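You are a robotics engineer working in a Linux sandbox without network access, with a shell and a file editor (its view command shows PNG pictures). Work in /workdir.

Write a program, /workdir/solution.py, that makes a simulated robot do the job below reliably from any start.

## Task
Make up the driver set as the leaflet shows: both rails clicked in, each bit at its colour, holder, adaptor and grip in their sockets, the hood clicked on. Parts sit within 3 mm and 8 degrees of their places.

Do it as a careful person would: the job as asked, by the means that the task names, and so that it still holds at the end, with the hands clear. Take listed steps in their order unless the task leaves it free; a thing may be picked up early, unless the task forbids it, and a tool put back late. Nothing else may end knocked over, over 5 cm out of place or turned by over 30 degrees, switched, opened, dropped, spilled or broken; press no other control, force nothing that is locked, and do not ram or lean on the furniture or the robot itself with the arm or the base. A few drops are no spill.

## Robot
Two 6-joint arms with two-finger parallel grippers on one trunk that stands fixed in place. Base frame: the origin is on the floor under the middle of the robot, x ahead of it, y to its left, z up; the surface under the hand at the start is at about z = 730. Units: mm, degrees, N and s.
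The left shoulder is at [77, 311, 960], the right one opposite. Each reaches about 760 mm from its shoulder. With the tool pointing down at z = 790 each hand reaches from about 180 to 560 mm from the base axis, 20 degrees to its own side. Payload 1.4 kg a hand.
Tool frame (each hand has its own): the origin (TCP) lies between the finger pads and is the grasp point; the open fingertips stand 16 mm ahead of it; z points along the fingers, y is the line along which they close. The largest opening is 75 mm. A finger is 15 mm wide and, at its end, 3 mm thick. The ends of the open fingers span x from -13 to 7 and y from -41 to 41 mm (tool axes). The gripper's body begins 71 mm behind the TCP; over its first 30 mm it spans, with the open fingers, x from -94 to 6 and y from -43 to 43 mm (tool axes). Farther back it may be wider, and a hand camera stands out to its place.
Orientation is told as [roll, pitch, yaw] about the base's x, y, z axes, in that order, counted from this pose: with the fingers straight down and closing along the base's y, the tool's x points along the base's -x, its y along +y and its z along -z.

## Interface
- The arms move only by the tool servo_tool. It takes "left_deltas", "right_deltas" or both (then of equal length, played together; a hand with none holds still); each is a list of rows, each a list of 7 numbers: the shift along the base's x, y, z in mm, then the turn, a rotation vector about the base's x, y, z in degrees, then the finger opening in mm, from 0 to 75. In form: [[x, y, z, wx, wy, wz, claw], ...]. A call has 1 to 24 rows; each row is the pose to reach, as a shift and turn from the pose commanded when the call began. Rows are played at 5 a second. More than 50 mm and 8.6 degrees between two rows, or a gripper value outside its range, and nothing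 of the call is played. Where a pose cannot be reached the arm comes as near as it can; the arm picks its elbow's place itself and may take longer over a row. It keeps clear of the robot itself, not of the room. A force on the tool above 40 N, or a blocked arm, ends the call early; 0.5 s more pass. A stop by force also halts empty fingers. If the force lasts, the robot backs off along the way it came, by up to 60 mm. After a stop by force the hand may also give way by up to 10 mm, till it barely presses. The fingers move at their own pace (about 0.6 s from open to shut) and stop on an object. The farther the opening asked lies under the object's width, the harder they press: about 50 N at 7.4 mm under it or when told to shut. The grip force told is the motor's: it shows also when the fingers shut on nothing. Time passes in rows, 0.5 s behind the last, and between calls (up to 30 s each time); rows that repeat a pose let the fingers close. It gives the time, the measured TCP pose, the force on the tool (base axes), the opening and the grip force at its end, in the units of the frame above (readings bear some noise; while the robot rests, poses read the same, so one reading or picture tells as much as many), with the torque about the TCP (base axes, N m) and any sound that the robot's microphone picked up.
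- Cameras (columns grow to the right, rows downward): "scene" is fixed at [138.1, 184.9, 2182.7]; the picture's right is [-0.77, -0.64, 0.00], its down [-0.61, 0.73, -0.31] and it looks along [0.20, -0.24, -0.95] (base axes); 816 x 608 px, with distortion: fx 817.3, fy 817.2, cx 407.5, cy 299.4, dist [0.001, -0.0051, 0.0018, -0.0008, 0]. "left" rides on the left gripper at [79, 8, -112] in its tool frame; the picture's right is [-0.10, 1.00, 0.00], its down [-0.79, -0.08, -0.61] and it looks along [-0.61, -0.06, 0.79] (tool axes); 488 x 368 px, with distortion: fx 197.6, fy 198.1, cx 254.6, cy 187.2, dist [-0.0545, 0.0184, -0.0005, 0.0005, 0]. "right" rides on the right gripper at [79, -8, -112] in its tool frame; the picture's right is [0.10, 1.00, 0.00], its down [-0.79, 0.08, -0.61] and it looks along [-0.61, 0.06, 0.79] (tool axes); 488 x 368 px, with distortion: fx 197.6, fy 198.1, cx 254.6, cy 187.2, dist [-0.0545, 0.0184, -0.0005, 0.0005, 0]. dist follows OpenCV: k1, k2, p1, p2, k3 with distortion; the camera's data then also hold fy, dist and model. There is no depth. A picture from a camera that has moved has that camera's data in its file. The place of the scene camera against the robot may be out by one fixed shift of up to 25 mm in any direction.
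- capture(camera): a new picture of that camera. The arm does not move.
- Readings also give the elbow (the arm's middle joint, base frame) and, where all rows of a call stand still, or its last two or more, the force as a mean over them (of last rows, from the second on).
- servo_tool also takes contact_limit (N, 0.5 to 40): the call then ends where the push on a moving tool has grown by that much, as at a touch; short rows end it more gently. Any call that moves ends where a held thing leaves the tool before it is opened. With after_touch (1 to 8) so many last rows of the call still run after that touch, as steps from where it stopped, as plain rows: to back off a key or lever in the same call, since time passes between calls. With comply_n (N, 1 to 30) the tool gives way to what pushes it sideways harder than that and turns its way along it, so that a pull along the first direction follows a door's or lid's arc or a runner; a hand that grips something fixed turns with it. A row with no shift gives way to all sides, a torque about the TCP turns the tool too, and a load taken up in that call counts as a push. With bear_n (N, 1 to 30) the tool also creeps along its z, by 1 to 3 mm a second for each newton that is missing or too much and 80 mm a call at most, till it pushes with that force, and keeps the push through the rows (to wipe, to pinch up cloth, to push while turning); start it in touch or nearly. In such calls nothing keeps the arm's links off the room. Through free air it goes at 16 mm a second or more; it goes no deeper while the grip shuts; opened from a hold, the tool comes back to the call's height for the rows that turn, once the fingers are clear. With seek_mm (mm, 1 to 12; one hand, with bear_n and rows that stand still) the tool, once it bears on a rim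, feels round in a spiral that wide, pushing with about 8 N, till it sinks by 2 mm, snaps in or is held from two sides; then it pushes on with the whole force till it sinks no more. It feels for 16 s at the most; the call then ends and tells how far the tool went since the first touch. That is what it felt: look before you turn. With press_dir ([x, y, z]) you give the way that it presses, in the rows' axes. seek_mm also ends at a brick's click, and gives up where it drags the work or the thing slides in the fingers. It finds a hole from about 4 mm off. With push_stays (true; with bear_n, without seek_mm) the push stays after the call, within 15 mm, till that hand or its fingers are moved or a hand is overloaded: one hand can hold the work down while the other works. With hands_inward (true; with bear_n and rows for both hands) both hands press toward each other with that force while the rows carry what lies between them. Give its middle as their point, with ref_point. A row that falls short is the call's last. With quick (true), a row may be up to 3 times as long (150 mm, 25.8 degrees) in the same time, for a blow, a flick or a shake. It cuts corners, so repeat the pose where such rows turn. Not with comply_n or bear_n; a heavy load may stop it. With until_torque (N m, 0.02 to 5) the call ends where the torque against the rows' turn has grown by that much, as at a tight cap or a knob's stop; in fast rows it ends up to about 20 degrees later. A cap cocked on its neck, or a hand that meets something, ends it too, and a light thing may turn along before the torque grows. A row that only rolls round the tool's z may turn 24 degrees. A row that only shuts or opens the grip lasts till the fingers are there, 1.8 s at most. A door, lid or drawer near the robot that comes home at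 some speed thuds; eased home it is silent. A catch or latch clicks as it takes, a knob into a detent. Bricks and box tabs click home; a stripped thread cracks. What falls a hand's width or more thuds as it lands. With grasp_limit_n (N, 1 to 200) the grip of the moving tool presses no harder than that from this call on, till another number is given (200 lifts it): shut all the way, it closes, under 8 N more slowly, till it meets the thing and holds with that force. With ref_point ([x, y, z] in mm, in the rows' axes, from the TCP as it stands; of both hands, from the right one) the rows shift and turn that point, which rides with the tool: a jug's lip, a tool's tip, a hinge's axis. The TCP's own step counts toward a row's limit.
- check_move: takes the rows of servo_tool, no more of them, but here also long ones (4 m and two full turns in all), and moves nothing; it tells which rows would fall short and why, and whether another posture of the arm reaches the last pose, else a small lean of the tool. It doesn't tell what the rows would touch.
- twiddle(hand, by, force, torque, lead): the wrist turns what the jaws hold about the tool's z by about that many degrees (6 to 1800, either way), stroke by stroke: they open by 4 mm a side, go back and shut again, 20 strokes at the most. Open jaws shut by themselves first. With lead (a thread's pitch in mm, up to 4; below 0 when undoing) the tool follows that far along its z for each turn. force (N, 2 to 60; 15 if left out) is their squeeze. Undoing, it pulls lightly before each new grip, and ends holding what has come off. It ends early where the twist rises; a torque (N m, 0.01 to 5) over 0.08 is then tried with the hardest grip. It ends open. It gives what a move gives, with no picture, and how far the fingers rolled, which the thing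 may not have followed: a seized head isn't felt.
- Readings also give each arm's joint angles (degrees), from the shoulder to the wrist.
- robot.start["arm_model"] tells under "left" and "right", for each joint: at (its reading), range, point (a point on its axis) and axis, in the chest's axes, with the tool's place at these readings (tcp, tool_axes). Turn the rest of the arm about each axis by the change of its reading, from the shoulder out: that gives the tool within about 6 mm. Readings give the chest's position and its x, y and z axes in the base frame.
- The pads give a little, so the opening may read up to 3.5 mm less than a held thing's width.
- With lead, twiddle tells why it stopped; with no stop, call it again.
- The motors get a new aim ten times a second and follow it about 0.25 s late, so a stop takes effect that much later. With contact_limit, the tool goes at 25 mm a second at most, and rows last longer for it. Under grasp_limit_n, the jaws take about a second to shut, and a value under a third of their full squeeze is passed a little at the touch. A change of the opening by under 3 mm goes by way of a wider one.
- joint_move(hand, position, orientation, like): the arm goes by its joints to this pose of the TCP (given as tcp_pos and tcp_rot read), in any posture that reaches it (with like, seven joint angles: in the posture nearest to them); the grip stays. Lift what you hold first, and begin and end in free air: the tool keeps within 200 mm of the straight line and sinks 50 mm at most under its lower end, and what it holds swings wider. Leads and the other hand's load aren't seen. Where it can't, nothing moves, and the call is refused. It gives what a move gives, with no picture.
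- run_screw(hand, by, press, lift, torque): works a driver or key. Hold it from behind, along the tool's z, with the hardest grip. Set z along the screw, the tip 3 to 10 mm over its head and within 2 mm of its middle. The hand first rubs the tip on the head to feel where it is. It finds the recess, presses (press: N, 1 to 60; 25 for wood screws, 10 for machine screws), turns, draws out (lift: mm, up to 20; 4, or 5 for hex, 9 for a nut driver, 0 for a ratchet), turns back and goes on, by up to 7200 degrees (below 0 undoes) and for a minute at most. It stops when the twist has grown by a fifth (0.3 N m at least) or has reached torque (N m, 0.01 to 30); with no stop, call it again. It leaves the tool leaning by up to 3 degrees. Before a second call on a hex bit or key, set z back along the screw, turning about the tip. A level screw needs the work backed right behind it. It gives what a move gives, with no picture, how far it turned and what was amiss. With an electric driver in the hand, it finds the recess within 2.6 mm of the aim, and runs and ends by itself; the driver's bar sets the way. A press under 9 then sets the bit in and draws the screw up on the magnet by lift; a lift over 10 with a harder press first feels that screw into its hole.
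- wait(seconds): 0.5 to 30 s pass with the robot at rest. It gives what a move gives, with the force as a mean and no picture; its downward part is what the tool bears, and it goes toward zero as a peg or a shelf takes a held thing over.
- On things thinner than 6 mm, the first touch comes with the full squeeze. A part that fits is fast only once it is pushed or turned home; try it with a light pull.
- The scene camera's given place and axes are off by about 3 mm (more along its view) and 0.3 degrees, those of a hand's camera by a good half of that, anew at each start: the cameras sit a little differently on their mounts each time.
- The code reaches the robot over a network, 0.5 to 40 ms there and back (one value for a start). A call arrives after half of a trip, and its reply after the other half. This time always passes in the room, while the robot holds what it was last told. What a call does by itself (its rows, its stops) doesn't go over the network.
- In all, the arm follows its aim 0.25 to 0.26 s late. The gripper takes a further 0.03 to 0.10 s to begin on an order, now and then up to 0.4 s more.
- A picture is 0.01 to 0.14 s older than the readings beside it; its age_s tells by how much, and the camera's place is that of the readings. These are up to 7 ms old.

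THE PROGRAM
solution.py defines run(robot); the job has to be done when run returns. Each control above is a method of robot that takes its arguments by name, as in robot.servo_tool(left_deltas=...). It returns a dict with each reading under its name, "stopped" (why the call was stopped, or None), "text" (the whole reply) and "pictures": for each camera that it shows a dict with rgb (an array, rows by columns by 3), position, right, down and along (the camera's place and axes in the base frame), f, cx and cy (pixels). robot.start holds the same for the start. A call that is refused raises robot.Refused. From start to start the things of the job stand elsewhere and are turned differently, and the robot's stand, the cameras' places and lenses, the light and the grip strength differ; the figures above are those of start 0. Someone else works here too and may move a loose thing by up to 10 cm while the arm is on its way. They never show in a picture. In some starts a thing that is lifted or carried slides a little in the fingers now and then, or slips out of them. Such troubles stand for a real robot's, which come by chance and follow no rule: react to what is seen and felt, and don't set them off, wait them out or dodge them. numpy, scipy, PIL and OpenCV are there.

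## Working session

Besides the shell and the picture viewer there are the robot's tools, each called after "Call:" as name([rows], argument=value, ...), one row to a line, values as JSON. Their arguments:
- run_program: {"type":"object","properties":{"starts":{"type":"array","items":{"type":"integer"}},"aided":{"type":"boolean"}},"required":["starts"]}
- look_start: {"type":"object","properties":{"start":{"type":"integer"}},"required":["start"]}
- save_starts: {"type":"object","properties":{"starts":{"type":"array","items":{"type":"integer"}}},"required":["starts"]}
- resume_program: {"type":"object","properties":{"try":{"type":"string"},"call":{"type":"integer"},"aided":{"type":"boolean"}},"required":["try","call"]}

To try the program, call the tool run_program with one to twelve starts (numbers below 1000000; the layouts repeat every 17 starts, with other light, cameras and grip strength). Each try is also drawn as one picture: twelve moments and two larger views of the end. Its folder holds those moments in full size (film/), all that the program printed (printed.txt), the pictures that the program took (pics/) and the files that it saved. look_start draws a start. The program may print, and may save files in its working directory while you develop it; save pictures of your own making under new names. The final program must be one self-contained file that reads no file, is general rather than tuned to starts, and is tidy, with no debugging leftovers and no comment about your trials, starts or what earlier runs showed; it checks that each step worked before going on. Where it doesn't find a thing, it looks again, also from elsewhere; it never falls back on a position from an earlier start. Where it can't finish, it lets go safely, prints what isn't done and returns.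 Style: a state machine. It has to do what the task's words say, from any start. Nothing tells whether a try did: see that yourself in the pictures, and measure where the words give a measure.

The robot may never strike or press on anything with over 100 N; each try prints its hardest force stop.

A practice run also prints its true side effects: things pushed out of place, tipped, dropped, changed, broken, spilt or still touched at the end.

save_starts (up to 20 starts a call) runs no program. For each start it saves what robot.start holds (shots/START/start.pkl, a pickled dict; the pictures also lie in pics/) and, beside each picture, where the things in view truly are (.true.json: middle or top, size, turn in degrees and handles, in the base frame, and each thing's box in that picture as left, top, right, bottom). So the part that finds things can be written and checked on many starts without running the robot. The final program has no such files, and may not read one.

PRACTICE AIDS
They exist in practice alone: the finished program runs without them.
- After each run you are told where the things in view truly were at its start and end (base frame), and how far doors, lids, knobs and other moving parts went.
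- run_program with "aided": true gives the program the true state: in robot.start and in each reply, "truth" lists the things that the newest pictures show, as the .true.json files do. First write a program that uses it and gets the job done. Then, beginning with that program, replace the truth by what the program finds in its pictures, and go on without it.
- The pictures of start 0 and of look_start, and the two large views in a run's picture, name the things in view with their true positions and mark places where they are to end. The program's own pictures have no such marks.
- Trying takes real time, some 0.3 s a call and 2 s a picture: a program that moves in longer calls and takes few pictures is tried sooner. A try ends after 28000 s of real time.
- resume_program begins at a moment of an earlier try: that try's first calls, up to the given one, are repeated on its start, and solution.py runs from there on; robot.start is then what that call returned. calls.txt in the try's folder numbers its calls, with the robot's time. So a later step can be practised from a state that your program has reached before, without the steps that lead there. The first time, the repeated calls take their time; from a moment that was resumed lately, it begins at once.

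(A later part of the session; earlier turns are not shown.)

```bash
cd /workdir; cat src/25_parts.py src/30_vision.py
```

```text
# ---------------------------------------------------------------------------------------------
# The things of the job. The board's and the case's origin is under the middle of the case, with
# the colour patches toward +x; a part's origin is the middle of its foot.
# ---------------------------------------------------------------------------------------------

WOOD, BROWN, BROWN_SIDE = (175, 145, 95), (120, 85, 54), (70, 43, 21)
TEAL, TEAL_SIDE, DARK, STEEL = (25, 41, 42), (15, 24, 22), (18, 17, 16), (42, 34, 26)
UNKNOWN = (78, 100, 92)                     # taken for whatever no model covers: the table's colour
COLOURS = {"red": ((171, 38, 38), (110, 17, 12)), "orange": ((219, 110, 45), (142, 58, 14)),       # top, side
           "yellow": ((224, 188, 36), (158, 120, 14)), "green": ((45, 108, 45), (39, 86, 32)),
           "blue": ((34, 68, 135), (27, 46, 90)), "purple": ((83, 49, 115), (52, 27, 63)),
           "pink": ((215, 126, 143), (155, 80, 90)), "white": ((225, 222, 205), (180, 172, 150))}
BIT_PLACES = dict(zip(COLOURS, (80.0, 58.0, 36.0, 14.0, -14.0, -36.0, -58.0, -80.0)))
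RACK_HOLES = [(x, y) for x in (-20, 40) for y in (180, 220, 260, 300)]
STAND_HOLES = [(-35, -180), (-35, -235)]
BOARD_X, BOARD_Y, BOARD_THICK = (-100, 180), (-400, 400), 10.0
PLATE, RAIL_X, SOCKET_X, LIP_X = 5.9, 7.0, -16.5, -5.0


def spot(width, height, at=(0, 0), trust=1.0):
    """A round hole, as it looks from above."""
    return rod(width, (height, height + 0.05), DARK, None, at, trust)


def board_shape():
    pieces = [box(BOARD_X, BOARD_Y, (-BOARD_THICK, 0), WOOD, (120, 90, 50), 0.5),
              box(about(-87, 14), about(333.5, 107), (0, 0.05), (205, 200, 190)),
              box(about(-35, 28), about(-207.5, 105), (0, 13.9), BROWN, BROWN_SIDE)]
    pieces += [box(about(x, 28), about(240, 170), (0, 13.9), BROWN, BROWN_SIDE) for x in (-20, 40)]
    pieces += [spot(8.5, 13.9, at) for at in RACK_HOLES + STAND_HOLES]
    for a, b in itertools.product((1, -1), repeat=2):
        pieces += [box(sorted((a * 50, a * 25)), sorted((b * 113, b * 105)), (0, 3.2), BROWN, BROWN_SIDE),
                   box(sorted((a * 50, a * 42)), sorted((b * 113, b * 88)), (0, 3.2), BROWN, BROWN_SIDE)]
    return Shape(pieces)


def case_shape():
    pieces = [box(about(0, 82), about(0, 208), (0, PLATE), TEAL, TEAL_SIDE)]
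    pieces += [box(about(34.1, 13.2), about(y, 17.3), (PLATE, PLATE + 0.05), COLOURS[name][0])
               for name, y in BIT_PLACES.items()]
    for y, top, side in ((60, (170, 170, 170), (35, 50, 52)), (0, (160, 135, 45), (35, 42, 20))):
        at = (SOCKET_X, y)
        pieces += [rod(15, (PLATE, 17.9), side, None, at, 0), rod(15, (17.9, 18.9), top, side, at),
                   hexagon(7, (18.9, 18.95), DARK, None, at)]
    at, top, side = (SOCKET_X, -60.1), (190, 90, 55), (120, 50, 28)
    pieces += [rod(25.3, (PLATE, 15.5), top, side, at, 0.3), rod(25.3, (15.5, 17.5), top, side, at),
               rod(21.2, (17.5, 17.55), (95, 38, 20), None, at)]
    walls = [((-32, -30), (-97.5, 97.5), 12.1), ((20, 22), (-97.5, 97.5), 12.1), ((-32, 22), (95.5, 97.5), 12.1),
             ((-32, 22), (-97.5, -95.5), 12.1), ((-3.4, -1.4), (-93, 93), 11), ((15.4, 17.4), (-93, 93), 11)]
    pieces += [box(x, y, (PLATE, top), TEAL, (19, 36, 41), 0.3) for x, y, top in walls]
    return Shape(pieces)


def rail_shape():
    holes = [hexagon(8, (14, 14.05), (25, 25, 27), None, (x, 0), corner=30) for x in (-33, -11, 11, 33)]
    return Shape([box(about(0, 88), about(0, 16), (0, 14), (98, 101, 101), (56, 53, 48))] + holes)


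def bit_shape(colours):
    return Shape([rod(6.9, (0, 23), STEEL, trust=0.6), rod(11.9, (23, 37.7), *colours),
                  rod((6.6, 4.5), (37.7, 49.5), (75, 68, 58), trust=0.1)])


def holder_shape():
    return Shape([rod(6.9, (0, 22), (50, 38, 24), trust=0.6), rod(12, (22, 53), (127, 105, 73), trust=0.3),
                  rod(12, (53, 54), (240, 238, 228), (127, 105, 73)), spot(7.2, 54)])


def adaptor_shape():
    return Shape([rod(7, (0, 21.7), (98, 62, 12)), rod(12.8, (21.7, 34.9), (160, 130, 45), (105, 69, 13)),
                  rod(7.2, (34.9, 45), (180, 155, 65), (103, 66, 11), trust=0.4)])


def grip_shape():
    orange = (125, 51, 23)
    return Shape([rod((17, 20.3), (0, 5), orange), rod(20.3, (5, 13), orange), rod(20.6, (13, 25), (18, 16, 15)),
                  rod(20.3, (25, 28), orange), rod((20.3, 14.5), (28, 37), orange),
                  rod(10.9, (37, 50), (150, 165, 185), (55, 60, 58)), spot(7, 50)])


def hood_shape():
    """The clear walls hardly show; its red rim and its label do."""
    red, rim = (150, 70, 50), (0, 1.7)
    return Shape([box((-101, 101), (-29.7, -27.7), rim, red), box((-101, 101), (27.7, 29.7), rim, red),
                  box((-101, -99), (-29.7, 29.7), rim, red), box((99, 101), (-29.7, 29.7), rim, red),
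                  box(about(0, 61), about(0, 16.4), (60.1, 60.2), (52, 72, 76))],
                 [box(about(x, 25), about(0, 58), (0, 60), DARK) for x in np.arange(-87.5, 88, 25)])


def leaflet_shape():
    """The sloping sheet; its origin is the middle of its lower edge."""
    ring = np.array([(0, 0), (148, 261), (149, 261), (149, 0)])
    return Shape([Piece(*(np.c_[ring[:, 0], [y] * 4, ring[:, 1]] for y in (-212, 212)), UNKNOWN, (215, 210, 195))])


def finger_shape(opening):
    """The fingers as the hand's camera sees them, and a mask over the gripper's body."""
    grey = (52, 52, 54)
    pieces = [box((-100, 12), (-75, 75), (-135, -44), grey, None, 0)]
    for s in (1, -1):
        rings = [[(near, s * (opening / 2 + inner), z), (near, s * (opening / 2 + outer), z),
                  (far, s * (opening / 2 + outer), z), (far, s * (opening / 2 + inner), z)]
                 for z, near, far, inner, outer in ((14.1, 7.6, -4.3, -0.4, 2.5), (-12.2, 7.3, -28.3, 0.2, 7.3),
                                                    (-44.5, 6.7, -60, 1.0, 21.3))]
        pieces += [Piece(rings[0], rings[1], grey), Piece(rings[1], rings[2], grey)]
    return Shape(pieces)


# ---------------------------------------------------------------------------------------------
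# Vision: the edges of the models are matched to the edges in a picture.
# ---------------------------------------------------------------------------------------------

TAP = 0.5                                   # spacing of the readings across an edge, px
TAPS = (np.arange(16) - 7.5) * TAP
NEAR = 15.0                                 # nothing closer to a camera is looked at
GAMMA = 2.2                                 # of the cameras


def slope_filter(count, blur):
    """Takes readings across an edge to their blurred slope."""
    gaps = (np.arange(count - 1)[:, None] - np.arange(count - 1)[None, :]) * TAP
    smooth = np.exp(-0.5 * (gaps / blur) ** 2) * TAP / (blur * np.sqrt(2 * np.pi))
    return (smooth @ np.diff(np.eye(count), axis=0) / TAP).astype(np.float32)


def as_light(colours):
    """Runs of colours as amounts of light, in which a lens blurs evenly, on about their own scale."""
    level = colours.mean(axis=(-2, -1), keepdims=True) + 8
    return level / GAMMA * ((colours + 8) / level) ** GAMMA


class View:
    """An undistorted picture. Its camera sits at mount on a carrier (a tool) whose pose is frame."""

    def __init__(self, picture, frame=None, mount=None):
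        lens = np.array([[picture["f"], 0, picture["cx"]], [0, picture.get("fy", picture["f"]), picture["cy"]],
                         [0, 0, 1]])
        rows, columns = picture["rgb"].shape[:2]
        self.f, self.centre = float(picture["f"]), np.array([picture["cx"] + 16.0, picture["cy"] + 12.0])
        plain = np.array([[self.f, 0, self.centre[0]], [0, self.f, self.centre[1]], [0, 0, 1]])
        mx, my = cv2.initUndistortRectifyMap(lens, np.asarray(picture.get("dist", np.zeros(5)), float), None,
                                             plain, (columns + 32, rows + 24), cv2.CV_32FC1)
        self.image = cv2.remap(picture["rgb"].astype(np.float32), mx, my, cv2.INTER_CUBIC,
                               borderMode=cv2.BORDER_REPLICATE).clip(0, 255)
        self.valid = (mx > 4) & (my > 4) & (mx < columns - 5) & (my < rows - 5)
        self.frame = camera_pose(picture) if frame is None else frame
        self.mount = np.eye(4) if mount is None else mount
        self.play = None

    @property
    def camera(self):
        return self.frame @ self.mount

    def fixed(self):
        view = copy.copy(self)
        view.play = None
        return view

    def placing(self, body):
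        """The pose of a body in the camera's frame."""
        return inverse(self.mount if body.on_hand else self.camera) @ body.frame

    def pixels(self, points):
        return points[..., :2] / np.maximum(points[..., 2:], NEAR) * self.f + self.centre

    def project(self, points):
        return self.pixels(carry(inverse(self.camera), points))

    def inside(self, pixels):
        at = np.clip(np.round(pixels), 0, np.array(self.valid.shape[::-1]) - 1).astype(int)
        return self.valid[at[..., 1], at[..., 0]]

    def read(self, pixels, image=None):
        grid = pixels.astype(np.float32)
        return cv2.remap(self.image if image is None else image, grid[..., 0], grid[..., 1], cv2.INTER_LINEAR,
                         borderMode=cv2.BORDER_REPLICATE)

    def ground(self, pixels, height):
        """Where the rays of these pixels meet a level plane."""
        flat = (np.asarray(pixels, float) - self.centre) / self.f
        rays = np.concatenate([flat, np.ones(flat.shape[:-1] + (1,))], -1) @ self.camera[:3, :3].T
        return self.camera[:3, 3] + rays * (height - self.camera[2, 3]) / rays[..., 2:]

    def cast(self, bodies, pixels):
        """What the models show at these pixels: colour, depth, the body's number and its trust."""
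        u, v = pixels.reshape(-1, 2).T.astype(np.float32)
        rays = np.c_[(u - self.centre[0]) / self.f, (v - self.centre[1]) / self.f, np.ones(len(u))]
        colour = np.tile(np.float32(UNKNOWN), (len(u), 1))
        depth, owner, trust = np.full(len(u), 1e5), np.full(len(u), -1), np.ones(len(u))
        for number, body in enumerate(bodies):
            placing = self.placing(body)
            eye = inverse(placing)[:3, 3]
            corners = carry(placing, body.shape.corners)
            drawn, first = self.pixels(corners), body.shape.first_corner
            low, high = np.minimum.reduceat(drawn, first), np.maximum.reduceat(drawn, first)
            cut = np.minimum.reduceat(corners[:, 2], first) < NEAR
            low[cut], high[cut] = -1e5, 1e5
            wanted = ((np.maximum.reduceat(corners[:, 2], first) > NEAR) & (low[:, 0] < u.max())
                      & (high[:, 0] > u.min()) & (low[:, 1] < v.max()) & (high[:, 1] > v.min()))
            for k in np.flatnonzero(wanted):
                piece = body.shape.pieces[k]
                near = np.flatnonzero((u > low[k, 0]) & (u < high[k, 0]) & (v > low[k, 1]) & (v < high[k, 1]))
                if not len(near):
                    continue
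                rate = (piece.normals @ placing[:3, :3].T) @ rays[near].T + 1e-12
                reach = (piece.offsets - piece.normals @ eye)[:, None] / rate
                entries = np.where(rate < 0, reach, -1e9)
                entry = entries.max(0)
                hit = (entry < np.where(rate > 0, reach, 1e9).min(0)) & (entry > 0) & (entry < depth[near])
                near = near[hit]
                colour[near] = piece.colours[entries[:, hit].argmax(0)]
                depth[near], owner[near], trust[near] = entry[hit], number, piece.trust
        size = pixels.shape[:-1]
        return colour.reshape(size + (3,)), depth.reshape(size), owner.reshape(size), trust.reshape(size)


def camera_pose(picture):
    axes = np.column_stack([picture["right"], picture["down"], picture["along"]])
    return pose(picture["position"], Rotation.from_matrix(axes).as_matrix())


class Edges:
    """Points on the model edges that a view should show, with the change of colour across each."""

    def __init__(self, view, bodies, spacing=3.0):
        found = [self.along_edges(view, body, spacing) + (number,) for number, body in enumerate(bodies)
                 if body.used]
        local, seen, across, weight = (np.concatenate([f[k] for f in found]) for k in range(4))
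        owner = np.concatenate([np.full(len(f[0]), f[4]) for f in found])
        keep = np.zeros(len(local), bool)
        slope = np.zeros((len(local), len(TAPS) - 1, 3), np.float32)
        pixels = view.pixels(seen)
        if len(local):
            colour, depth, shown, trust = view.cast(bodies, pixels[:, None] + TAPS[:, None] * across[:, None])
            gap = np.abs(depth[:, 7:9] - seen[:, 2:]) < 1.0 + 2.0 * seen[:, 2:] / view.f
            keep = (gap & (shown[:, 7:9] == owner[:, None])).any(1) & (trust[:, 3:-3].min(1) > 0)
            keep &= np.linalg.norm(colour[:, 7] - colour[:, 8], axis=1) > 12
            slope = slope_filter(len(TAPS), 0.9) @ as_light(colour)
            slope *= np.exp(-0.5 * ((TAPS[1:] - TAP / 2) / 1.6) ** 2).astype(np.float32)[:, None]
        self.local, self.pixels, self.across = local[keep], pixels[keep], across[keep]
        self.weight, self.owner, self.slope = weight[keep], owner[keep], slope[keep]

    @staticmethod
    def along_edges(view, body, spacing):
        shape, placing = body.shape, view.placing(body)
        facing = (shape.normals @ inverse(placing)[:3, 3] > shape.offsets)[shape.faces]
        ends = carry(placing, shape.ends)
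        drawn = (facing[:, 0] != facing[:, 1]) | (shape.sharp & facing[:, 0])
        drawn &= (shape.trust > 0) & (ends[:, :, 2].max(1) > NEAR)
        ends, trust = ends[drawn], shape.trust[drawn]
        run = ends[:, 1] - ends[:, 0]
        for k in (0, 1):
            behind = ends[:, k, 2] < NEAR
            ends[behind, k] += run[behind] * ((NEAR - ends[behind, k, 2]) / run[behind, 2])[:, None]
        flat = view.pixels(ends)
        span = np.linalg.norm(flat[:, 1] - flat[:, 0], axis=1)
        gap = np.where(span > 150, 2.5 * spacing, spacing)
        counts = np.diff(np.floor(np.r_[0, np.cumsum(span / gap)] + 0.5)).astype(int)
        edge = np.repeat(np.arange(len(span)), counts)
        share = (np.arange(len(edge)) - np.repeat(np.cumsum(counts) - counts, counts) + 0.5) / counts[edge]
        near, far = (1 - share) / ends[edge, 0, 2], share / ends[edge, 1, 2]
        seen = (ends[edge, 0] * near[:, None] + ends[edge, 1] * far[:, None]) / (near + far)[:, None]
        across = unit(flat[:, 1] - flat[:, 0])[edge][:, ::-1] * [1, -1]
        keep = view.inside(view.pixels(seen))
        return carry(inverse(placing), seen[keep]), seen[keep], across[keep], trust[edge][keep]

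    def match(self, view, reach):
        """For each point: how far across its edge the picture shows it, and how alike (0 to 1)."""
        steps = int(round(reach / TAP))
        line = (np.arange(len(TAPS) + 2 * steps) - 7.5 - steps) * TAP
        colour = view.read(self.pixels[:, None] + line[:, None] * self.across[:, None])
        slope = slope_filter(len(line), 0.5) @ as_light(colour)
        windows = np.lib.stride_tricks.sliding_window_view(slope, len(TAPS) - 1, axis=1)
        wanted = self.slope / np.linalg.norm(self.slope, axis=(1, 2), keepdims=True)
        answer = np.einsum("nsct,ntc->ns", windows, wanted)
        taper = np.exp(-0.5 * ((TAPS[1:] - TAP / 2) / 2.2) ** 2)
        power = np.einsum("nsct,t->ns", windows ** 2, taper)
        floor = 4.0 + 0.12 * np.linalg.norm(self.slope, axis=(1, 2))[:, None]
        alike = answer / np.sqrt(power + floor ** 2)
        peaks = (answer[:, 1:-1] >= answer[:, :-2]) & (answer[:, 1:-1] >= answer[:, 2:])
        liking = np.where(peaks, alike[:, 1:-1] - 0.12 * (np.arange(1 - steps, steps) / steps) ** 2, -1)
        best, rows = liking.argmax(1) + 1, np.arange(len(liking))
        left, middle, right = (answer[rows, best + k] for k in (-1, 0, 1))
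        fine = np.clip((right - left) / np.maximum(2 * (2 * middle - left - right), 1e-6), -0.5, 0.5)
        return (best - steps + fine) * TAP, np.where(liking.max(1) > -1, alike[rows, best], 0).clip(0, 1)

    def motion(self, view, bodies, free):
        """Where the points are drawn now, and how they move in the picture with each free pose."""
        seen = np.zeros((len(self.local), 3))
        moves = np.zeros((len(self.local), 3, 6 * len(free)))
        for number, body in enumerate(bodies):
            rows = np.flatnonzero(self.owner == number)
            if not len(rows):
                continue
            seen[rows] = carry(view.placing(body), self.local[rows])
            placed = carry(body.frame, self.local[rows])
            back = (view.mount if body.on_hand else view.camera)[:3, :3].T
            for k, item in enumerate(free):
                if item is body or (item is view and not body.on_hand):
                    arm = np.radians(placed - item.frame[:3, 3])
                    spin = np.stack([np.cross(axis, arm) for axis in np.eye(3)], axis=2)
                    both = np.concatenate([np.broadcast_to(np.eye(3), spin.shape), spin], axis=2)
                    moves[rows, :, 6 * k:6 * k + 6] = back @ both * (1 if item is body else -1)
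        depth = np.maximum(seen[:, 2], NEAR)[:, None, None]
        return view.pixels(seen), view.f * (moves[:, :2] - seen[:, :2, None] / depth * moves[:, 2:]) / depth


def stiffness(play):
    """Weights of a pose's prior, from six spreads or from a full matrix of weights."""
    play = np.asarray(play, float)
    return np.diag(1 / play ** 2) if play.ndim == 1 else play


def fit(views, bodies, reaches=(4.0, 2.0), priors=None):
    """Moves the free views and bodies till the models' edges lie on those of the pictures."""
    free = [item for item in views + bodies if item.play is not None]
    priors = priors or {}
    priors = [priors.get(item, item.frame) for item in free]
    held = np.zeros((6 * len(free),) * 2)
    for k, item in enumerate(free):
        held[6 * k:6 * k + 6, 6 * k:6 * k + 6] = stiffness(item.play)
    normal = held
    for reach in reaches:
        found = []
        for view in views:
            edges = Edges(view, bodies)
            if len(edges.local):
                offset, alike = edges.match(view, reach)
                found.append((view, edges, np.sum(edges.pixels * edges.across, axis=1) + offset, alike))
        tally = np.zeros((len(bodies), 2))
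        for width in np.linspace(reach + 0.5, max(0.4 * reach, 1.0), 4):
            normal = held.copy()
            pull = held @ np.concatenate([step_between(i.frame, p) for i, p in zip(free, priors)] or [[]])
            tally[:] = 0
            for view, edges, target, alike in found:
                pixels, moves = edges.motion(view, bodies, free)
                slope = np.einsum("nc,nck->nk", edges.across, moves)
                miss = target - np.sum(pixels * edges.across, axis=1)
                good = np.clip((alike - 0.35) / 0.4, 0, 1)
                weight = edges.weight * good * np.clip(1 - (miss / width) ** 2, 0, 1) ** 2 / (0.5 * width) ** 2
                normal += slope.T @ (slope * weight[:, None])
                pull += slope.T @ (miss * weight)
                np.add.at(tally, edges.owner, edges.weight[:, None] * np.c_[np.ones(len(miss)),
                                                                            good * (np.abs(miss) < 1.0)])
            if free:
                for item, step in zip(free, np.linalg.solve(normal, pull).reshape(-1, 6)):
                    item.frame = nudged(item.frame, step)
    for body, (seen, matched) in zip(bodies, tally):
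        body.seen, body.match = seen, matched / max(seen, 1e-6)
    if free:
        spread = np.linalg.inv(normal)
        for k, item in enumerate(free):
            item.spread = spread[6 * k:6 * k + 6, 6 * k:6 * k + 6]


def slope_images(view, blur):
    """The picture's slopes to the right and downward, scaled so that a clear edge has length 1."""
    soft = cv2.GaussianBlur(view.image, (0, 0), blur)
    both = np.dstack([cv2.Sobel(soft, cv2.CV_32F, 1, 0), cv2.Sobel(soft, cv2.CV_32F, 0, 1)]) / 8
    size = np.sqrt(np.sum(both ** 2, axis=2, keepdims=True))
    return both / (size + 7.0 / blur) * view.valid[..., None]


def edge_score(slopes, edges, pixels):
    """For each guess of where the edge points are drawn: how well the picture agrees, up to 1."""
    wanted = unit(edges.slope.sum(1))
    wanted = np.c_[wanted * edges.across[:, :1], wanted * edges.across[:, 1:]] * edges.weight[:, None]
    at = np.clip(pixels + 0.5, 0, np.array(slopes.shape[1::-1]) - 1).astype(np.int32)
    there = slopes.reshape(-1, 6)[at[..., 1] * slopes.shape[1] + at[..., 0]]
    return there.reshape(len(at), -1) @ wanted.ravel().astype(np.float32) / edges.weight.sum()


def search(view, bodies, item, rounds=(4.0, 2.5, 1.5), seed=0):
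    """Tries many poses of one view or body within its play and keeps the one that fits best."""
    edges = Edges(view, bodies, spacing=6.0 if item is view else 2.5)
    if len(edges.local) < 8:
        return
    pixels, moves = edges.motion(view, bodies, [item])
    moves = moves.reshape(-1, 6).astype(np.float32)
    held = stiffness(item.play)
    chance = np.random.default_rng(seed)
    centre, scatter = np.zeros(6), np.linalg.inv(held) * 1.5
    for blur in rounds:
        slopes = slope_images(view, blur)
        for _ in range(2):
            steps = np.vstack([centre, chance.multivariate_normal(centre, scatter, 500)])
            drawn = pixels.astype(np.float32) + (steps.astype(np.float32) @ moves.T).reshape(len(steps), -1, 2)
            score = edge_score(slopes, edges, drawn) - 0.002 * np.sum(steps @ held * steps, axis=1)
            best = steps[np.argsort(-score)[:20]]
            centre, scatter = best[0], np.cov(best.T) + 0.05 * scatter
    item.frame = nudged(item.frame, centre)


def sweep(view, bodies, body, frames, blur):
    """Puts a body at that one of the frames at which its edges fit the picture best."""
    edges, slopes = Edges(view, bodies, spacing=6.0), slope_images(view, blur)
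    scores = [edge_score(slopes, edges, view.pixels(carry_each(inverse(view.camera) @ some, edges.local)))
              for some in np.array_split(frames, len(frames) // 1000 + 1)]
    body.frame = frames[np.concatenate(scores).argmax()]
```

```bash
cd /workdir; cat src/32_relief.py src/34_kinds.py src/36_finder.py
```

```text
# ---------------------------------------------------------------------------------------------
# Free room: a map of heights, and the hand as a cloud of points.
# ---------------------------------------------------------------------------------------------

TIP, TIP_HALF, TIP_THICK = 16.2, 7.3, 3.5   # a fingertip: ahead of the TCP, half its width, its thickness
TRUNK = 200.0, 850.0                        # how far forward and how high the robot's stand is kept clear
MARGINS = ((1, 0.2), (3, 2.5), (9, 8.0), (20, 18.0))        # grades of clearance: sideways, upward


class Relief:
    """How high things stand around the board, as it is and widened by each grade of clearance."""

    def __init__(self, board, bodies):
        self.corner = np.r_[board.frame[:2, 3] - (400, 750), 0]
        self.height = np.full((850, 1500), board.frame[2, 3] - BOARD_THICK, np.float32)
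        self.height[:max(int(TRUNK[0] - self.corner[0]), 0)] = TRUNK[1]
        for body in bodies:
            for piece in body.shape.bulk:
                self.add(piece, shifted(body.frame, -self.corner))
        grown, done, self.grades = self.height, 0, []
        for sideways, upward in MARGINS:
            size = (2 * (sideways - done) + 1,) * 2
            grown = cv2.dilate(grown, cv2.getStructuringElement(cv2.MORPH_ELLIPSE if sideways < 10 else 0, size))
            self.grades.append(grown + np.float32(upward))
            done = sideways
        self.grades = np.array(self.grades)

    def add(self, piece, frame):
        corners = carry(frame, piece.corners)
        low = np.clip(np.floor(corners[:, :2].min(0)), 0, self.height.shape).astype(int)
        high = np.clip(np.ceil(corners[:, :2].max(0)) + 1, 0, self.height.shape).astype(int)
        if (high <= low).any():
            return
        covered = np.zeros(high - low, np.uint8)
        cv2.fillConvexPoly(covered, cv2.convexHull(np.int32((corners[:, 1::-1] - low[::-1]) * 8)), 1, cv2.LINE_8, 3)
        x, y = np.ogrid[low[0]:high[0], low[1]:high[1]]
        top = np.full(covered.shape, corners[:, 2].max())
        for normal, offset in zip(piece.normals @ frame[:3, :3].T, piece.offsets):
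            if normal[2] > 0.3:
                top = np.minimum(top, (offset + normal @ frame[:3, 3] - normal[0] * x - normal[1] * y) / normal[2])
        patch = self.height[low[0]:high[0], low[1]:high[1]]
        np.maximum(patch, top, out=patch, where=covered > 0, casting="unsafe")

    def cells(self, points):
        at = np.clip(points[..., :2] - np.float32(self.corner[:2] - 0.5), 0, np.float32(self.height.shape) - 1)
        return at[..., 0].astype(np.int32), at[..., 1].astype(np.int32)

    def under(self, points):
        return self.height[self.cells(points)]

    def touches(self, points, grade):
        """Which points lack the clearance of their grade."""
        return points[..., 2] < self.grades[(grade, *self.cells(points))]

    def open_places(self, places, radius):
        """Which places have nothing but their own level within this distance."""
        near = lattice(*[np.arange(-radius, radius + 1, 3)] * 2, [0])
        heights = self.under(places[:, None] + near[np.linalg.norm(near, axis=1) <= radius])
        return (heights.max(1) < places[:, 2] + 1) & (self.under(places) > places[:, 2] - 1)


def hand_cloud():
    """Points on the shut hand, how each moves with the opening, and the grade of clearance it needs."""
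    points, sides, grades = [], [], []
    depths, fars, thicks = (-44.5, -12.2, 0, 10, TIP), (-60, -28.3, -17, -8.5, -TIP_HALF), (21.3, 7.3, 5, 3.6, TIP_THICK)
    for side, z in itertools.product((1, -1), (TIP, 12, 7, 2, -4, -12, -22, -33, -44.5)):
        far, thick = np.interp(z, depths, fars), np.interp(z, depths, thicks)
        across = np.linspace(TIP_HALF, far, 4 if z > 0 else 5)
        ring = [(x, side * thick, z) for x in across] + [(x, 0, z) for x in across[[0, -1]]]
        points, sides, grades = points + ring, sides + [side / 2] * len(ring), grades + [int(z < -5)] * len(ring)
    body = [(x, y, z) for x, y, z in lattice(np.linspace(-94, 8, 6), np.linspace(-46, 46, 5), (-64, -100))
            if abs(y) > 40 or abs(x + 43) > 45]
    body += [(50 * np.cos(a) - 44, 50 * np.sin(a), z) for a, z in lattice(np.arange(8) * np.pi / 4, (-140, -190, -240))]
    body += [(79, 0, -112) + turn(-EY * 37.6) @ corner for corner in lattice((-17, 17), (-25, 0, 25), (-22, 3))]
    body += [(25, 0, -145), (55, 0, -135)]
    return (np.float32(points + body), np.float32(np.outer(sides + [0] * len(body), EY)),
            np.array(grades + [2] * len(body)))


HAND, HAND_SPREAD, HAND_GRADES = hand_cloud()


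def hand_at(tools, openings):
    """The hand's cloud at each of these poses and openings."""
    return carry_each(tools, HAND + np.float32(openings).reshape(-1, 1, 1) * HAND_SPREAD)


def upward(tool):
    """The way out of a grasp: as steep as can be in the plane of the pads."""
    return unit(EZ - tool[2, 1] * tool[:3, 1])


def opened(tools, gap):
    """Where a hand with sloping jaws has to be so that its lower finger stays put as they open."""
    return shifted(tools, gap * np.clip(tools[..., 2:3, 1] / 0.25, -1, 1) * tools[..., :3, 1])


# ---------------------------------------------------------------------------------------------
# The parts: how each kind can lie, be held and go into its place.
# ---------------------------------------------------------------------------------------------

def jaws_at(point, axes, drop):
    """The tool's pose when its pads hold a point and their lowest corner is that far below it."""
    x, _, z = -upward(pose(axes=axes)) @ axes
    pad = 4.4 * x
    return pose(point - axes @ (pad, 0, (TIP * z + TIP_HALF * abs(x) - drop - pad * x) / z), axes)


class Grasps:
    """Ways to hold a part: the tool's pose on it, the jaws' width, a cost, whether the part may be seated
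    so, and whether this is one of the plain ways that are reckoned with for taking it anew."""

    def __init__(self, rows):
        self.rows = list(rows)
        self.tools, self.widths, self.costs, self.final, self.plain = (np.array(column) for column in zip(*self.rows))

    def only(self, chosen):
        return Grasps(itertools.compress(self.rows, chosen))


class Part(Body):
    """A loose thing. In the case its foot goes to seat, passing the rim of its place at the height entry."""

    def __init__(self, name, shape, seat, entry):
        super().__init__(shape, None)
        self.name, self.seat, self.entry = name, pose(seat, turn(-90 * EZ)), entry
        self.middle = np.array([0, 0, shape.cloud[:, 2].max() / 2])
        self.found = self.seated = self.askew = self.keyed = False
        self.anchor = self.rail = self.lead_in = self.lost_at = None
        self.misses, self.tries, self.searches = [], 0, 0

    @property
    def centre(self):
        return carry(self.frame, self.middle)

    def held_by(self, tool, final):
        """The grasp that the jaws end in when they shut at this pose on the part."""
        frame = self.squared(inverse(tool))
        return inverse(frame), self.breadth(frame), 0.0, final, False


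class Peg(Part):
    """A round part that is held at its waist. lead_in: how far a six-sided foot goes in at any turn."""

    def __init__(self, name, shape, seat, entry, width, waist, lead_in=None):
        super().__init__(name, shape, seat, entry)
        self.width, self.waist, self.lead_in = width, waist, lead_in
        self.weights = np.array([1, 1, 0.3, 0.25, 0.25, 0.12 if lead_in else 0.02])
        self.lying = pose((-waist, 0, width / 2), turn(90 * EY))
        self.rests = [(np.eye(4), [0]), (self.lying, range(0, 360, 10))]

    def resting_play(self, frame, shift, spin):
        return np.array([shift, shift, 0.1, 0.3, 0.3, 0.01 if frame[2, 2] > 0.9 else spin])

    def breadth(self, frame):
        return self.width

    def seats(self):
        """Turns about its axis at which it may go in."""
        return level_poses([(0, 0, 0)], range(0, 360, 60 if self.keyed else 20))

    def stages(self):
        """Poses in which it can rest, each with a pose from which it comes to rest so when it is let go."""
        return [(np.eye(4), np.eye(4)), (self.lying, self.lying)]

    def grasps(self):
        rows, radius = [], self.width / 2
        for heading, lean, drop in lattice(range(0, 360, 15), (-10, 0, 10, 20, 30, 40, 50), (9.5, 5.5)):
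            tool = jaws_at((0, 0, self.waist), tool_axes(heading, lean), drop)
            rows.append((tool, self.width, 0.8 * (drop < 7), lean >= 0, drop > 7))
        for heading, lean, tilt, floor in lattice((0, 180), (-37, -33, -29, -25, -15, 0, 15, 25, 33, 38),
                                                  (0, 15, -15), (0.5, 2.8)):
            drop = (radius - floor - (radius + TIP_THICK) * abs(np.sin(np.radians(tilt)))) / np.cos(np.radians(tilt))
            if drop > 2.4:
                tool = jaws_at((0, 0, radius), turn(EX * tilt) @ tool_axes(heading, lean), drop)
                rows.append((inverse(self.lying) @ tool, self.width, 0.5 + max(5 - drop, 0), False, tilt == 0))
        return Grasps(rows)

    def squared(self, frame):
        """A pose in the hand, made such as the shut jaws leave it."""
        waist, axis = carry(frame, (0, 0, self.waist)), frame[:3, 2]
        axes = turn(np.degrees(np.cross(axis, unit(axis * (1, 0, 1))))) @ frame[:3, :3]
        return pose(waist * (1, 0, 1) - axes[:, 2] * self.waist, axes)


class Block(Part):
    """A long box that is held across its width. floor: how far above its foot the fingers have to end."""

    def __init__(self, name, shape, seat, entry, size, floor, rolls=(0,)):
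        super().__init__(name, shape, seat, entry)
        self.size, self.width, self.floor = size, size[1], floor
        self.weights = np.array([1, 0.8, 0.3, size[0] / 250, 0.3, size[0] / 140])
        self.faces = [self.rolled(roll) for roll in rolls]
        self.rests = [(face, range(0, 360 if roll else 180, 6)) for face, roll in zip(self.faces[:2], rolls)]

    def rolled(self, angle):
        """Its pose on a floor when it is rolled about its length."""
        cos, sin = np.abs(turn(EX * angle)[1:, 1])
        axes = turn(EX * angle)
        return pose(EZ * (self.size[1] * sin + self.size[2] * cos) / 2 - axes @ self.middle, axes)

    def resting_play(self, frame, shift, spin):
        return np.array([shift, shift, 0.1, 0.1, 0.1, spin * 50 / self.size[0]])

    def breadth(self, frame):
        """How wide it is between the jaws at this pose in the hand."""
        return self.size[1 + int(abs(frame[1, 2]) > abs(frame[1, 1]))]

    def seats(self):
        return level_poses([(0, 0, 0)], (0, 180))

    def stages(self):
        tipping = [(self.faces[0], self.rolled(roll)) for roll in (34, -34)[:len(self.faces) - 1]]
        return [(face, face) for face in self.faces] + tipping

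    def grasps(self):
        rows, leans = [], (-12, 0, 10, 20, 28, 35) + (42,) * (self.size[2] < 30)
        for face in self.faces:
            upright = face is self.faces[0]
            wide, high = self.size[1:] if upright else self.size[:0:-1]
            level = {self.floor: 0.0, max(high - 26, 3.0): 0.0} if upright else {3.0: 0.0, high - 6.0: 0.7}
            for tilt in (0, 8, -8, 15, -15, 21, -21, 26, -26, 30, -30, 34, -34, 37, -37, 40, -40):
                cos, sin = np.cos(np.radians(tilt)), np.sin(np.radians(tilt))
                ends = level if tilt == 0 else {max(high - (wide * abs(sin) + 11) / cos - 2, 0.4): 1.0}
                for (floor, cost), heading, lean, along in itertools.product(
                        ends.items(), (0, 180), leans, (0, 9, -9, 18, -18, 33, -33)):
                    near = np.array([along, np.copysign(wide / 2, -tilt), floor + TIP_THICK * abs(sin)])
                    rise = high - near[2]
                    width, overlap = wide * cos + rise * abs(sin), rise * cos - wide * abs(sin)
                    if overlap > 1.0 and width < 69:
                        tipped = turn(EX * tilt)
                        point = near + tipped @ (0, np.copysign(width / 2, tilt), 4)
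                        tool = jaws_at(point, tipped @ tool_axes(heading, lean), 4)
                        rows.append((inverse(face) @ tool, width, cost + (along / 24) ** 2 + 12 * sin ** 2 + 8 / overlap,
                                     upright and floor >= self.floor and abs(along) < 20,
                                     tilt == 0 and along == 0))
        return Grasps(rows)

    def squared(self, frame):
        """A pose in the hand, made such as the shut jaws leave it."""
        across = frame[:3, 1 + int(abs(frame[1, 2]) > abs(frame[1, 1]))]
        axes = turn(unit(np.cross(across, EY * across[1])) * angle_between(across, EY * across[1])) @ frame[:3, :3]
        return pose(carry(frame, self.middle) * (1, 0, 1) - axes @ self.middle, axes)


def set_of_parts():
    """The parts in the leaflet's order."""
    parts = [Block("rail", rail_shape(), (RAIL_X, y, PLATE), 5.1, (88, 16, 14), 7.0, (0, 90, -90)) for y in (47, -47)]
    parts += [Peg(name + " bit", bit_shape(COLOURS[name]), (RAIL_X, y, 8), 12, 12, 31, 3) for name, y in BIT_PLACES.items()]
    for number, bit in enumerate(parts[2:]):
        bit.rail = parts[number // 4]
    return parts + [Peg("holder", holder_shape(), (SOCKET_X, 60, PLATE), 13, 12, 38, 2),
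                    Peg("adaptor", adaptor_shape(), (SOCKET_X, 0, PLATE), 13, 13, 29, 2),
                    Peg("grip", grip_shape(), (SOCKET_X, -60, PLATE), 11.6, 20, 26),
                    Block("hood", hood_shape(), (LIP_X, 0, PLATE), 6.2, (200, 58, 60), 34.0)]


# ---------------------------------------------------------------------------------------------
# Finding parts: first by colours that nothing known explains, then by their edges.
# ---------------------------------------------------------------------------------------------

def tones(colours):
    """Colours as brightness and tint, scaled so that 1 is a plain difference."""
    colours = np.float32(colours) + 10
    total = colours.sum(-1, keepdims=True)
    return np.concatenate([np.log(total) / 0.4, colours / total / 0.035], -1)


def apart(these, those):
    gap = these - those
    return np.sqrt(np.einsum("...c,...c->...", gap, gap))


class Finder:
    """What one view shows besides the known bodies, of which the board is the first."""

    def __init__(self, view, bodies, relief):
        self.view, self.bodies, self.relief = view, bodies, relief
        self.holes = bodies[0].frame @ level_poses([hole + (0,) for hole in RACK_HOLES + STAND_HOLES], [-90])
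        rows, columns = view.valid.shape
        self.grid = np.stack(np.meshgrid(np.arange(0, columns, 2.0), np.arange(0, rows, 2.0)), -1)
        drawn, _, owner, _ = view.cast(bodies, self.grid)
        soft = cv2.GaussianBlur(view.image, (0, 0), 0.7)
        coarse, valid = soft[::2, ::2], view.valid[::2, ::2]
        wood = valid & (drawn == WOOD).all(-1)
        gain = np.median(coarse[wood], axis=0) / WOOD if wood.sum() > 300 else np.ones(3)
        table = valid & (owner < 0) & (apart(tones(coarse / gain), tones(UNKNOWN)) < 2)
        if table.sum() > 300:
            drawn[owner < 0] = np.median(coarse[table], axis=0) / gain
        self.tones = tones(soft / gain)
        self.odd = apart(self.tones, tones(cv2.medianBlur(np.uint8(soft), 61) / gain))
        expected = tones(np.pad(drawn.repeat(2, 0).repeat(2, 1), ((2, 2), (2, 2), (0, 0)), "edge"))
        for down, right in itertools.product((0, 2, 4), repeat=2):
            self.odd = np.minimum(self.odd, apart(self.tones, expected[down:down + rows, right:right + columns]))
        hand = np.isin(owner, [k for k, body in enumerate(bodies) if body.on_hand]).astype(np.uint8)
        self.taken = []
        self.open = view.valid & (cv2.dilate(hand, np.ones((3, 3))).repeat(2, 0).repeat(2, 1)[:rows, :columns] == 0)
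        for body in bodies:
            if isinstance(body, Part) and not body.seated and not body.on_hand:
                self.explain(body)

    def evidence(self, part):
        """Points inside the part, and for each a picture of how much each pixel speaks for it."""
        pieces = [piece for piece in part.shape.pieces if np.ptp(piece.corners, axis=0).min() > 2.5
                  or np.ptp(piece.corners, axis=0)[:2].min() > 15]
        samples = [piece.samples() for piece in pieces]
        maps = []
        for piece in pieces:
            unlike = np.minimum(*(apart(self.tones * LENIENT, tones(colour) * LENIENT) for colour in piece.colours[[0, -1]]))
            maps.append(np.clip(np.minimum(self.odd, 2.5) - np.maximum(unlike, 0.6), -1, 1.5) * self.open)
        which = np.repeat(np.arange(len(pieces)), [len(points) for points in samples])
        weights = np.array([2.0 if np.ptp(piece.corners, axis=0)[:2].min() > 11 else 1.0 for piece in pieces])[which]
        return np.vstack(samples), which, weights / weights.sum(), np.array(maps)

    def likeness(self, evidence, frames):
        """How well the colours fit the part at each frame, and how much of it is in sight."""
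        points, which, weights, maps = evidence
        pixels = self.view.pixels(carry_each(inverse(self.view.camera) @ frames, points))
        at = np.clip(pixels + 0.5, 0, np.float32(self.open.shape[::-1]) - 1).astype(np.int32)
        return maps[which, at[..., 1], at[..., 0]] @ weights, self.open[at[..., 1], at[..., 0]] @ weights

    def guesses(self, part, evidence):
        """The part in each of its rests at each pixel that has its colours."""
        points, which, weights, maps = evidence
        main = np.bincount(which, weights).argmax()
        anchor = points[which == main].mean(0)
        strength = cv2.blur(maps[main].clip(0), (5, 5))[::2, ::2]
        top = self.bodies[0].frame[2, 3]
        ground = self.view.ground(self.grid, top + anchor[2] / 2) - self.view.camera[:3, 3]
        strength[(np.linalg.norm(ground, axis=-1) > SIGHT) | (ground @ self.view.camera[:3, 2] < 0)] = 0
        pixels = self.grid[strength > max(0.15, np.sort(strength, axis=None)[-700])]
        for rest, headings in part.rests:
            held = carry(rest, anchor)
            for floor in (top - BOARD_THICK, top, top + 9):
                places = self.view.ground(pixels, floor + held[2]) - EZ * held[2]
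                places = places[np.abs(self.relief.under(places) - floor) < 6]
                if len(places):
                    yield level_poses(places, headings) @ shifted(rest, -held * (1, 1, 0))

    def settle(self, part, frame):
        """Fits the part from this frame. It lies askew unless the floor under it is level."""
        trial, others = Body(part.shape, frame), [body.backdrop() for body in dict.fromkeys(self.bodies + self.taken)]
        cloud = carry(frame, part.shape.cloud)
        low = cloud[cloud[:, 2] < cloud[:, 2].min() + 5]
        floor, top = cloud[:, 2].min(), self.bodies[0].frame[2, 3]
        trial.in_hole = np.linalg.norm(self.holes[:, :3, 3] - frame[:3, 3], axis=1).min() < 0.1
        trial.askew = not trial.in_hole and (floor > top + 4 or self.relief.under(low).max() > floor + 4)
        trial.play = np.array([4, 4, 4, 9, 9, 6]) if trial.askew else part.resting_play(frame, 3, 6)
        if trial.in_hole:
            trial.play = part.resting_play(frame, 0.7, 1)
        else:
            search(self.view, others + [trial], trial, rounds=(2.0, 1.2))
        fit([self.view], others + [trial], (2.5, 1.5))
        return trial

    def spot(self, part):
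        """The best fit of the part in this view."""
        evidence = self.evidence(part)
        batches = [some for batch in self.guesses(part, evidence)
                   for some in np.array_split(batch, len(batch) // 4000 + 1)]
        frames = np.concatenate([self.holes] + batches)
        scores = np.concatenate([self.likeness(evidence, some)[0] for some in [self.holes] + batches])
        scores[:len(self.holes)] += 0.3 if part.lead_in else -9
        centres = carry_each(frames, [part.middle])[:, 0]
        best = None
        for _ in range(5):
            k = scores.argmax()
            if scores[k] < (0.1 if best is None else 0.6 * best.colour):
                break
            trial = self.settle(part, frames[k])
            trial.colour, trial.sight = (value[0] for value in self.likeness(evidence, trial.frame[None]))
            trial.merit = trial.match + 0.5 * min(trial.colour, 1.0)
            if self.credible(part, trial) and (best is None or trial.merit > best.merit):
                best = trial
            alike = np.abs(frames[:, 2, 2] - frames[k, 2, 2]) < 0.5
            scores[alike & (np.linalg.norm(centres - centres[k], axis=1) < 14)] = -1
        return best

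    def credible(self, part, trial):
        return trial.sight > 0.6 and trial.seen > 8 and trial.merit > 0.6

    def explain(self, body):
        """Takes a body that has been found out of what is still to be explained."""
        rows, columns = self.open.shape
        shown = np.uint8(self.view.cast([body], self.grid)[2] == 0)
        self.odd[cv2.dilate(shown, np.ones((3, 3))).repeat(2, 0).repeat(2, 1)[:rows, :columns] > 0] = 0
        self.taken.append(body)

    def assign(self, parts):
        """The parts that this view shows, each with its fit. The surest has the first claim to a place."""
        fits = {part: self.spot(part) for part in parts}
        while any(fits.values()):
            part = max((part for part in fits if fits[part]), key=lambda part: fits[part].merit)
            best = fits.pop(part)
            yield part, best
            self.explain(best)
            for other, trial in fits.items():
                if trial and self.likeness(self.evidence(other), trial.frame[None])[0][0] < trial.colour - 0.05:
                    fits[other] = self.spot(other)


LENIENT = np.float32([0.7, 0.55, 0.55, 0.55])
SIGHT = 420.0
```

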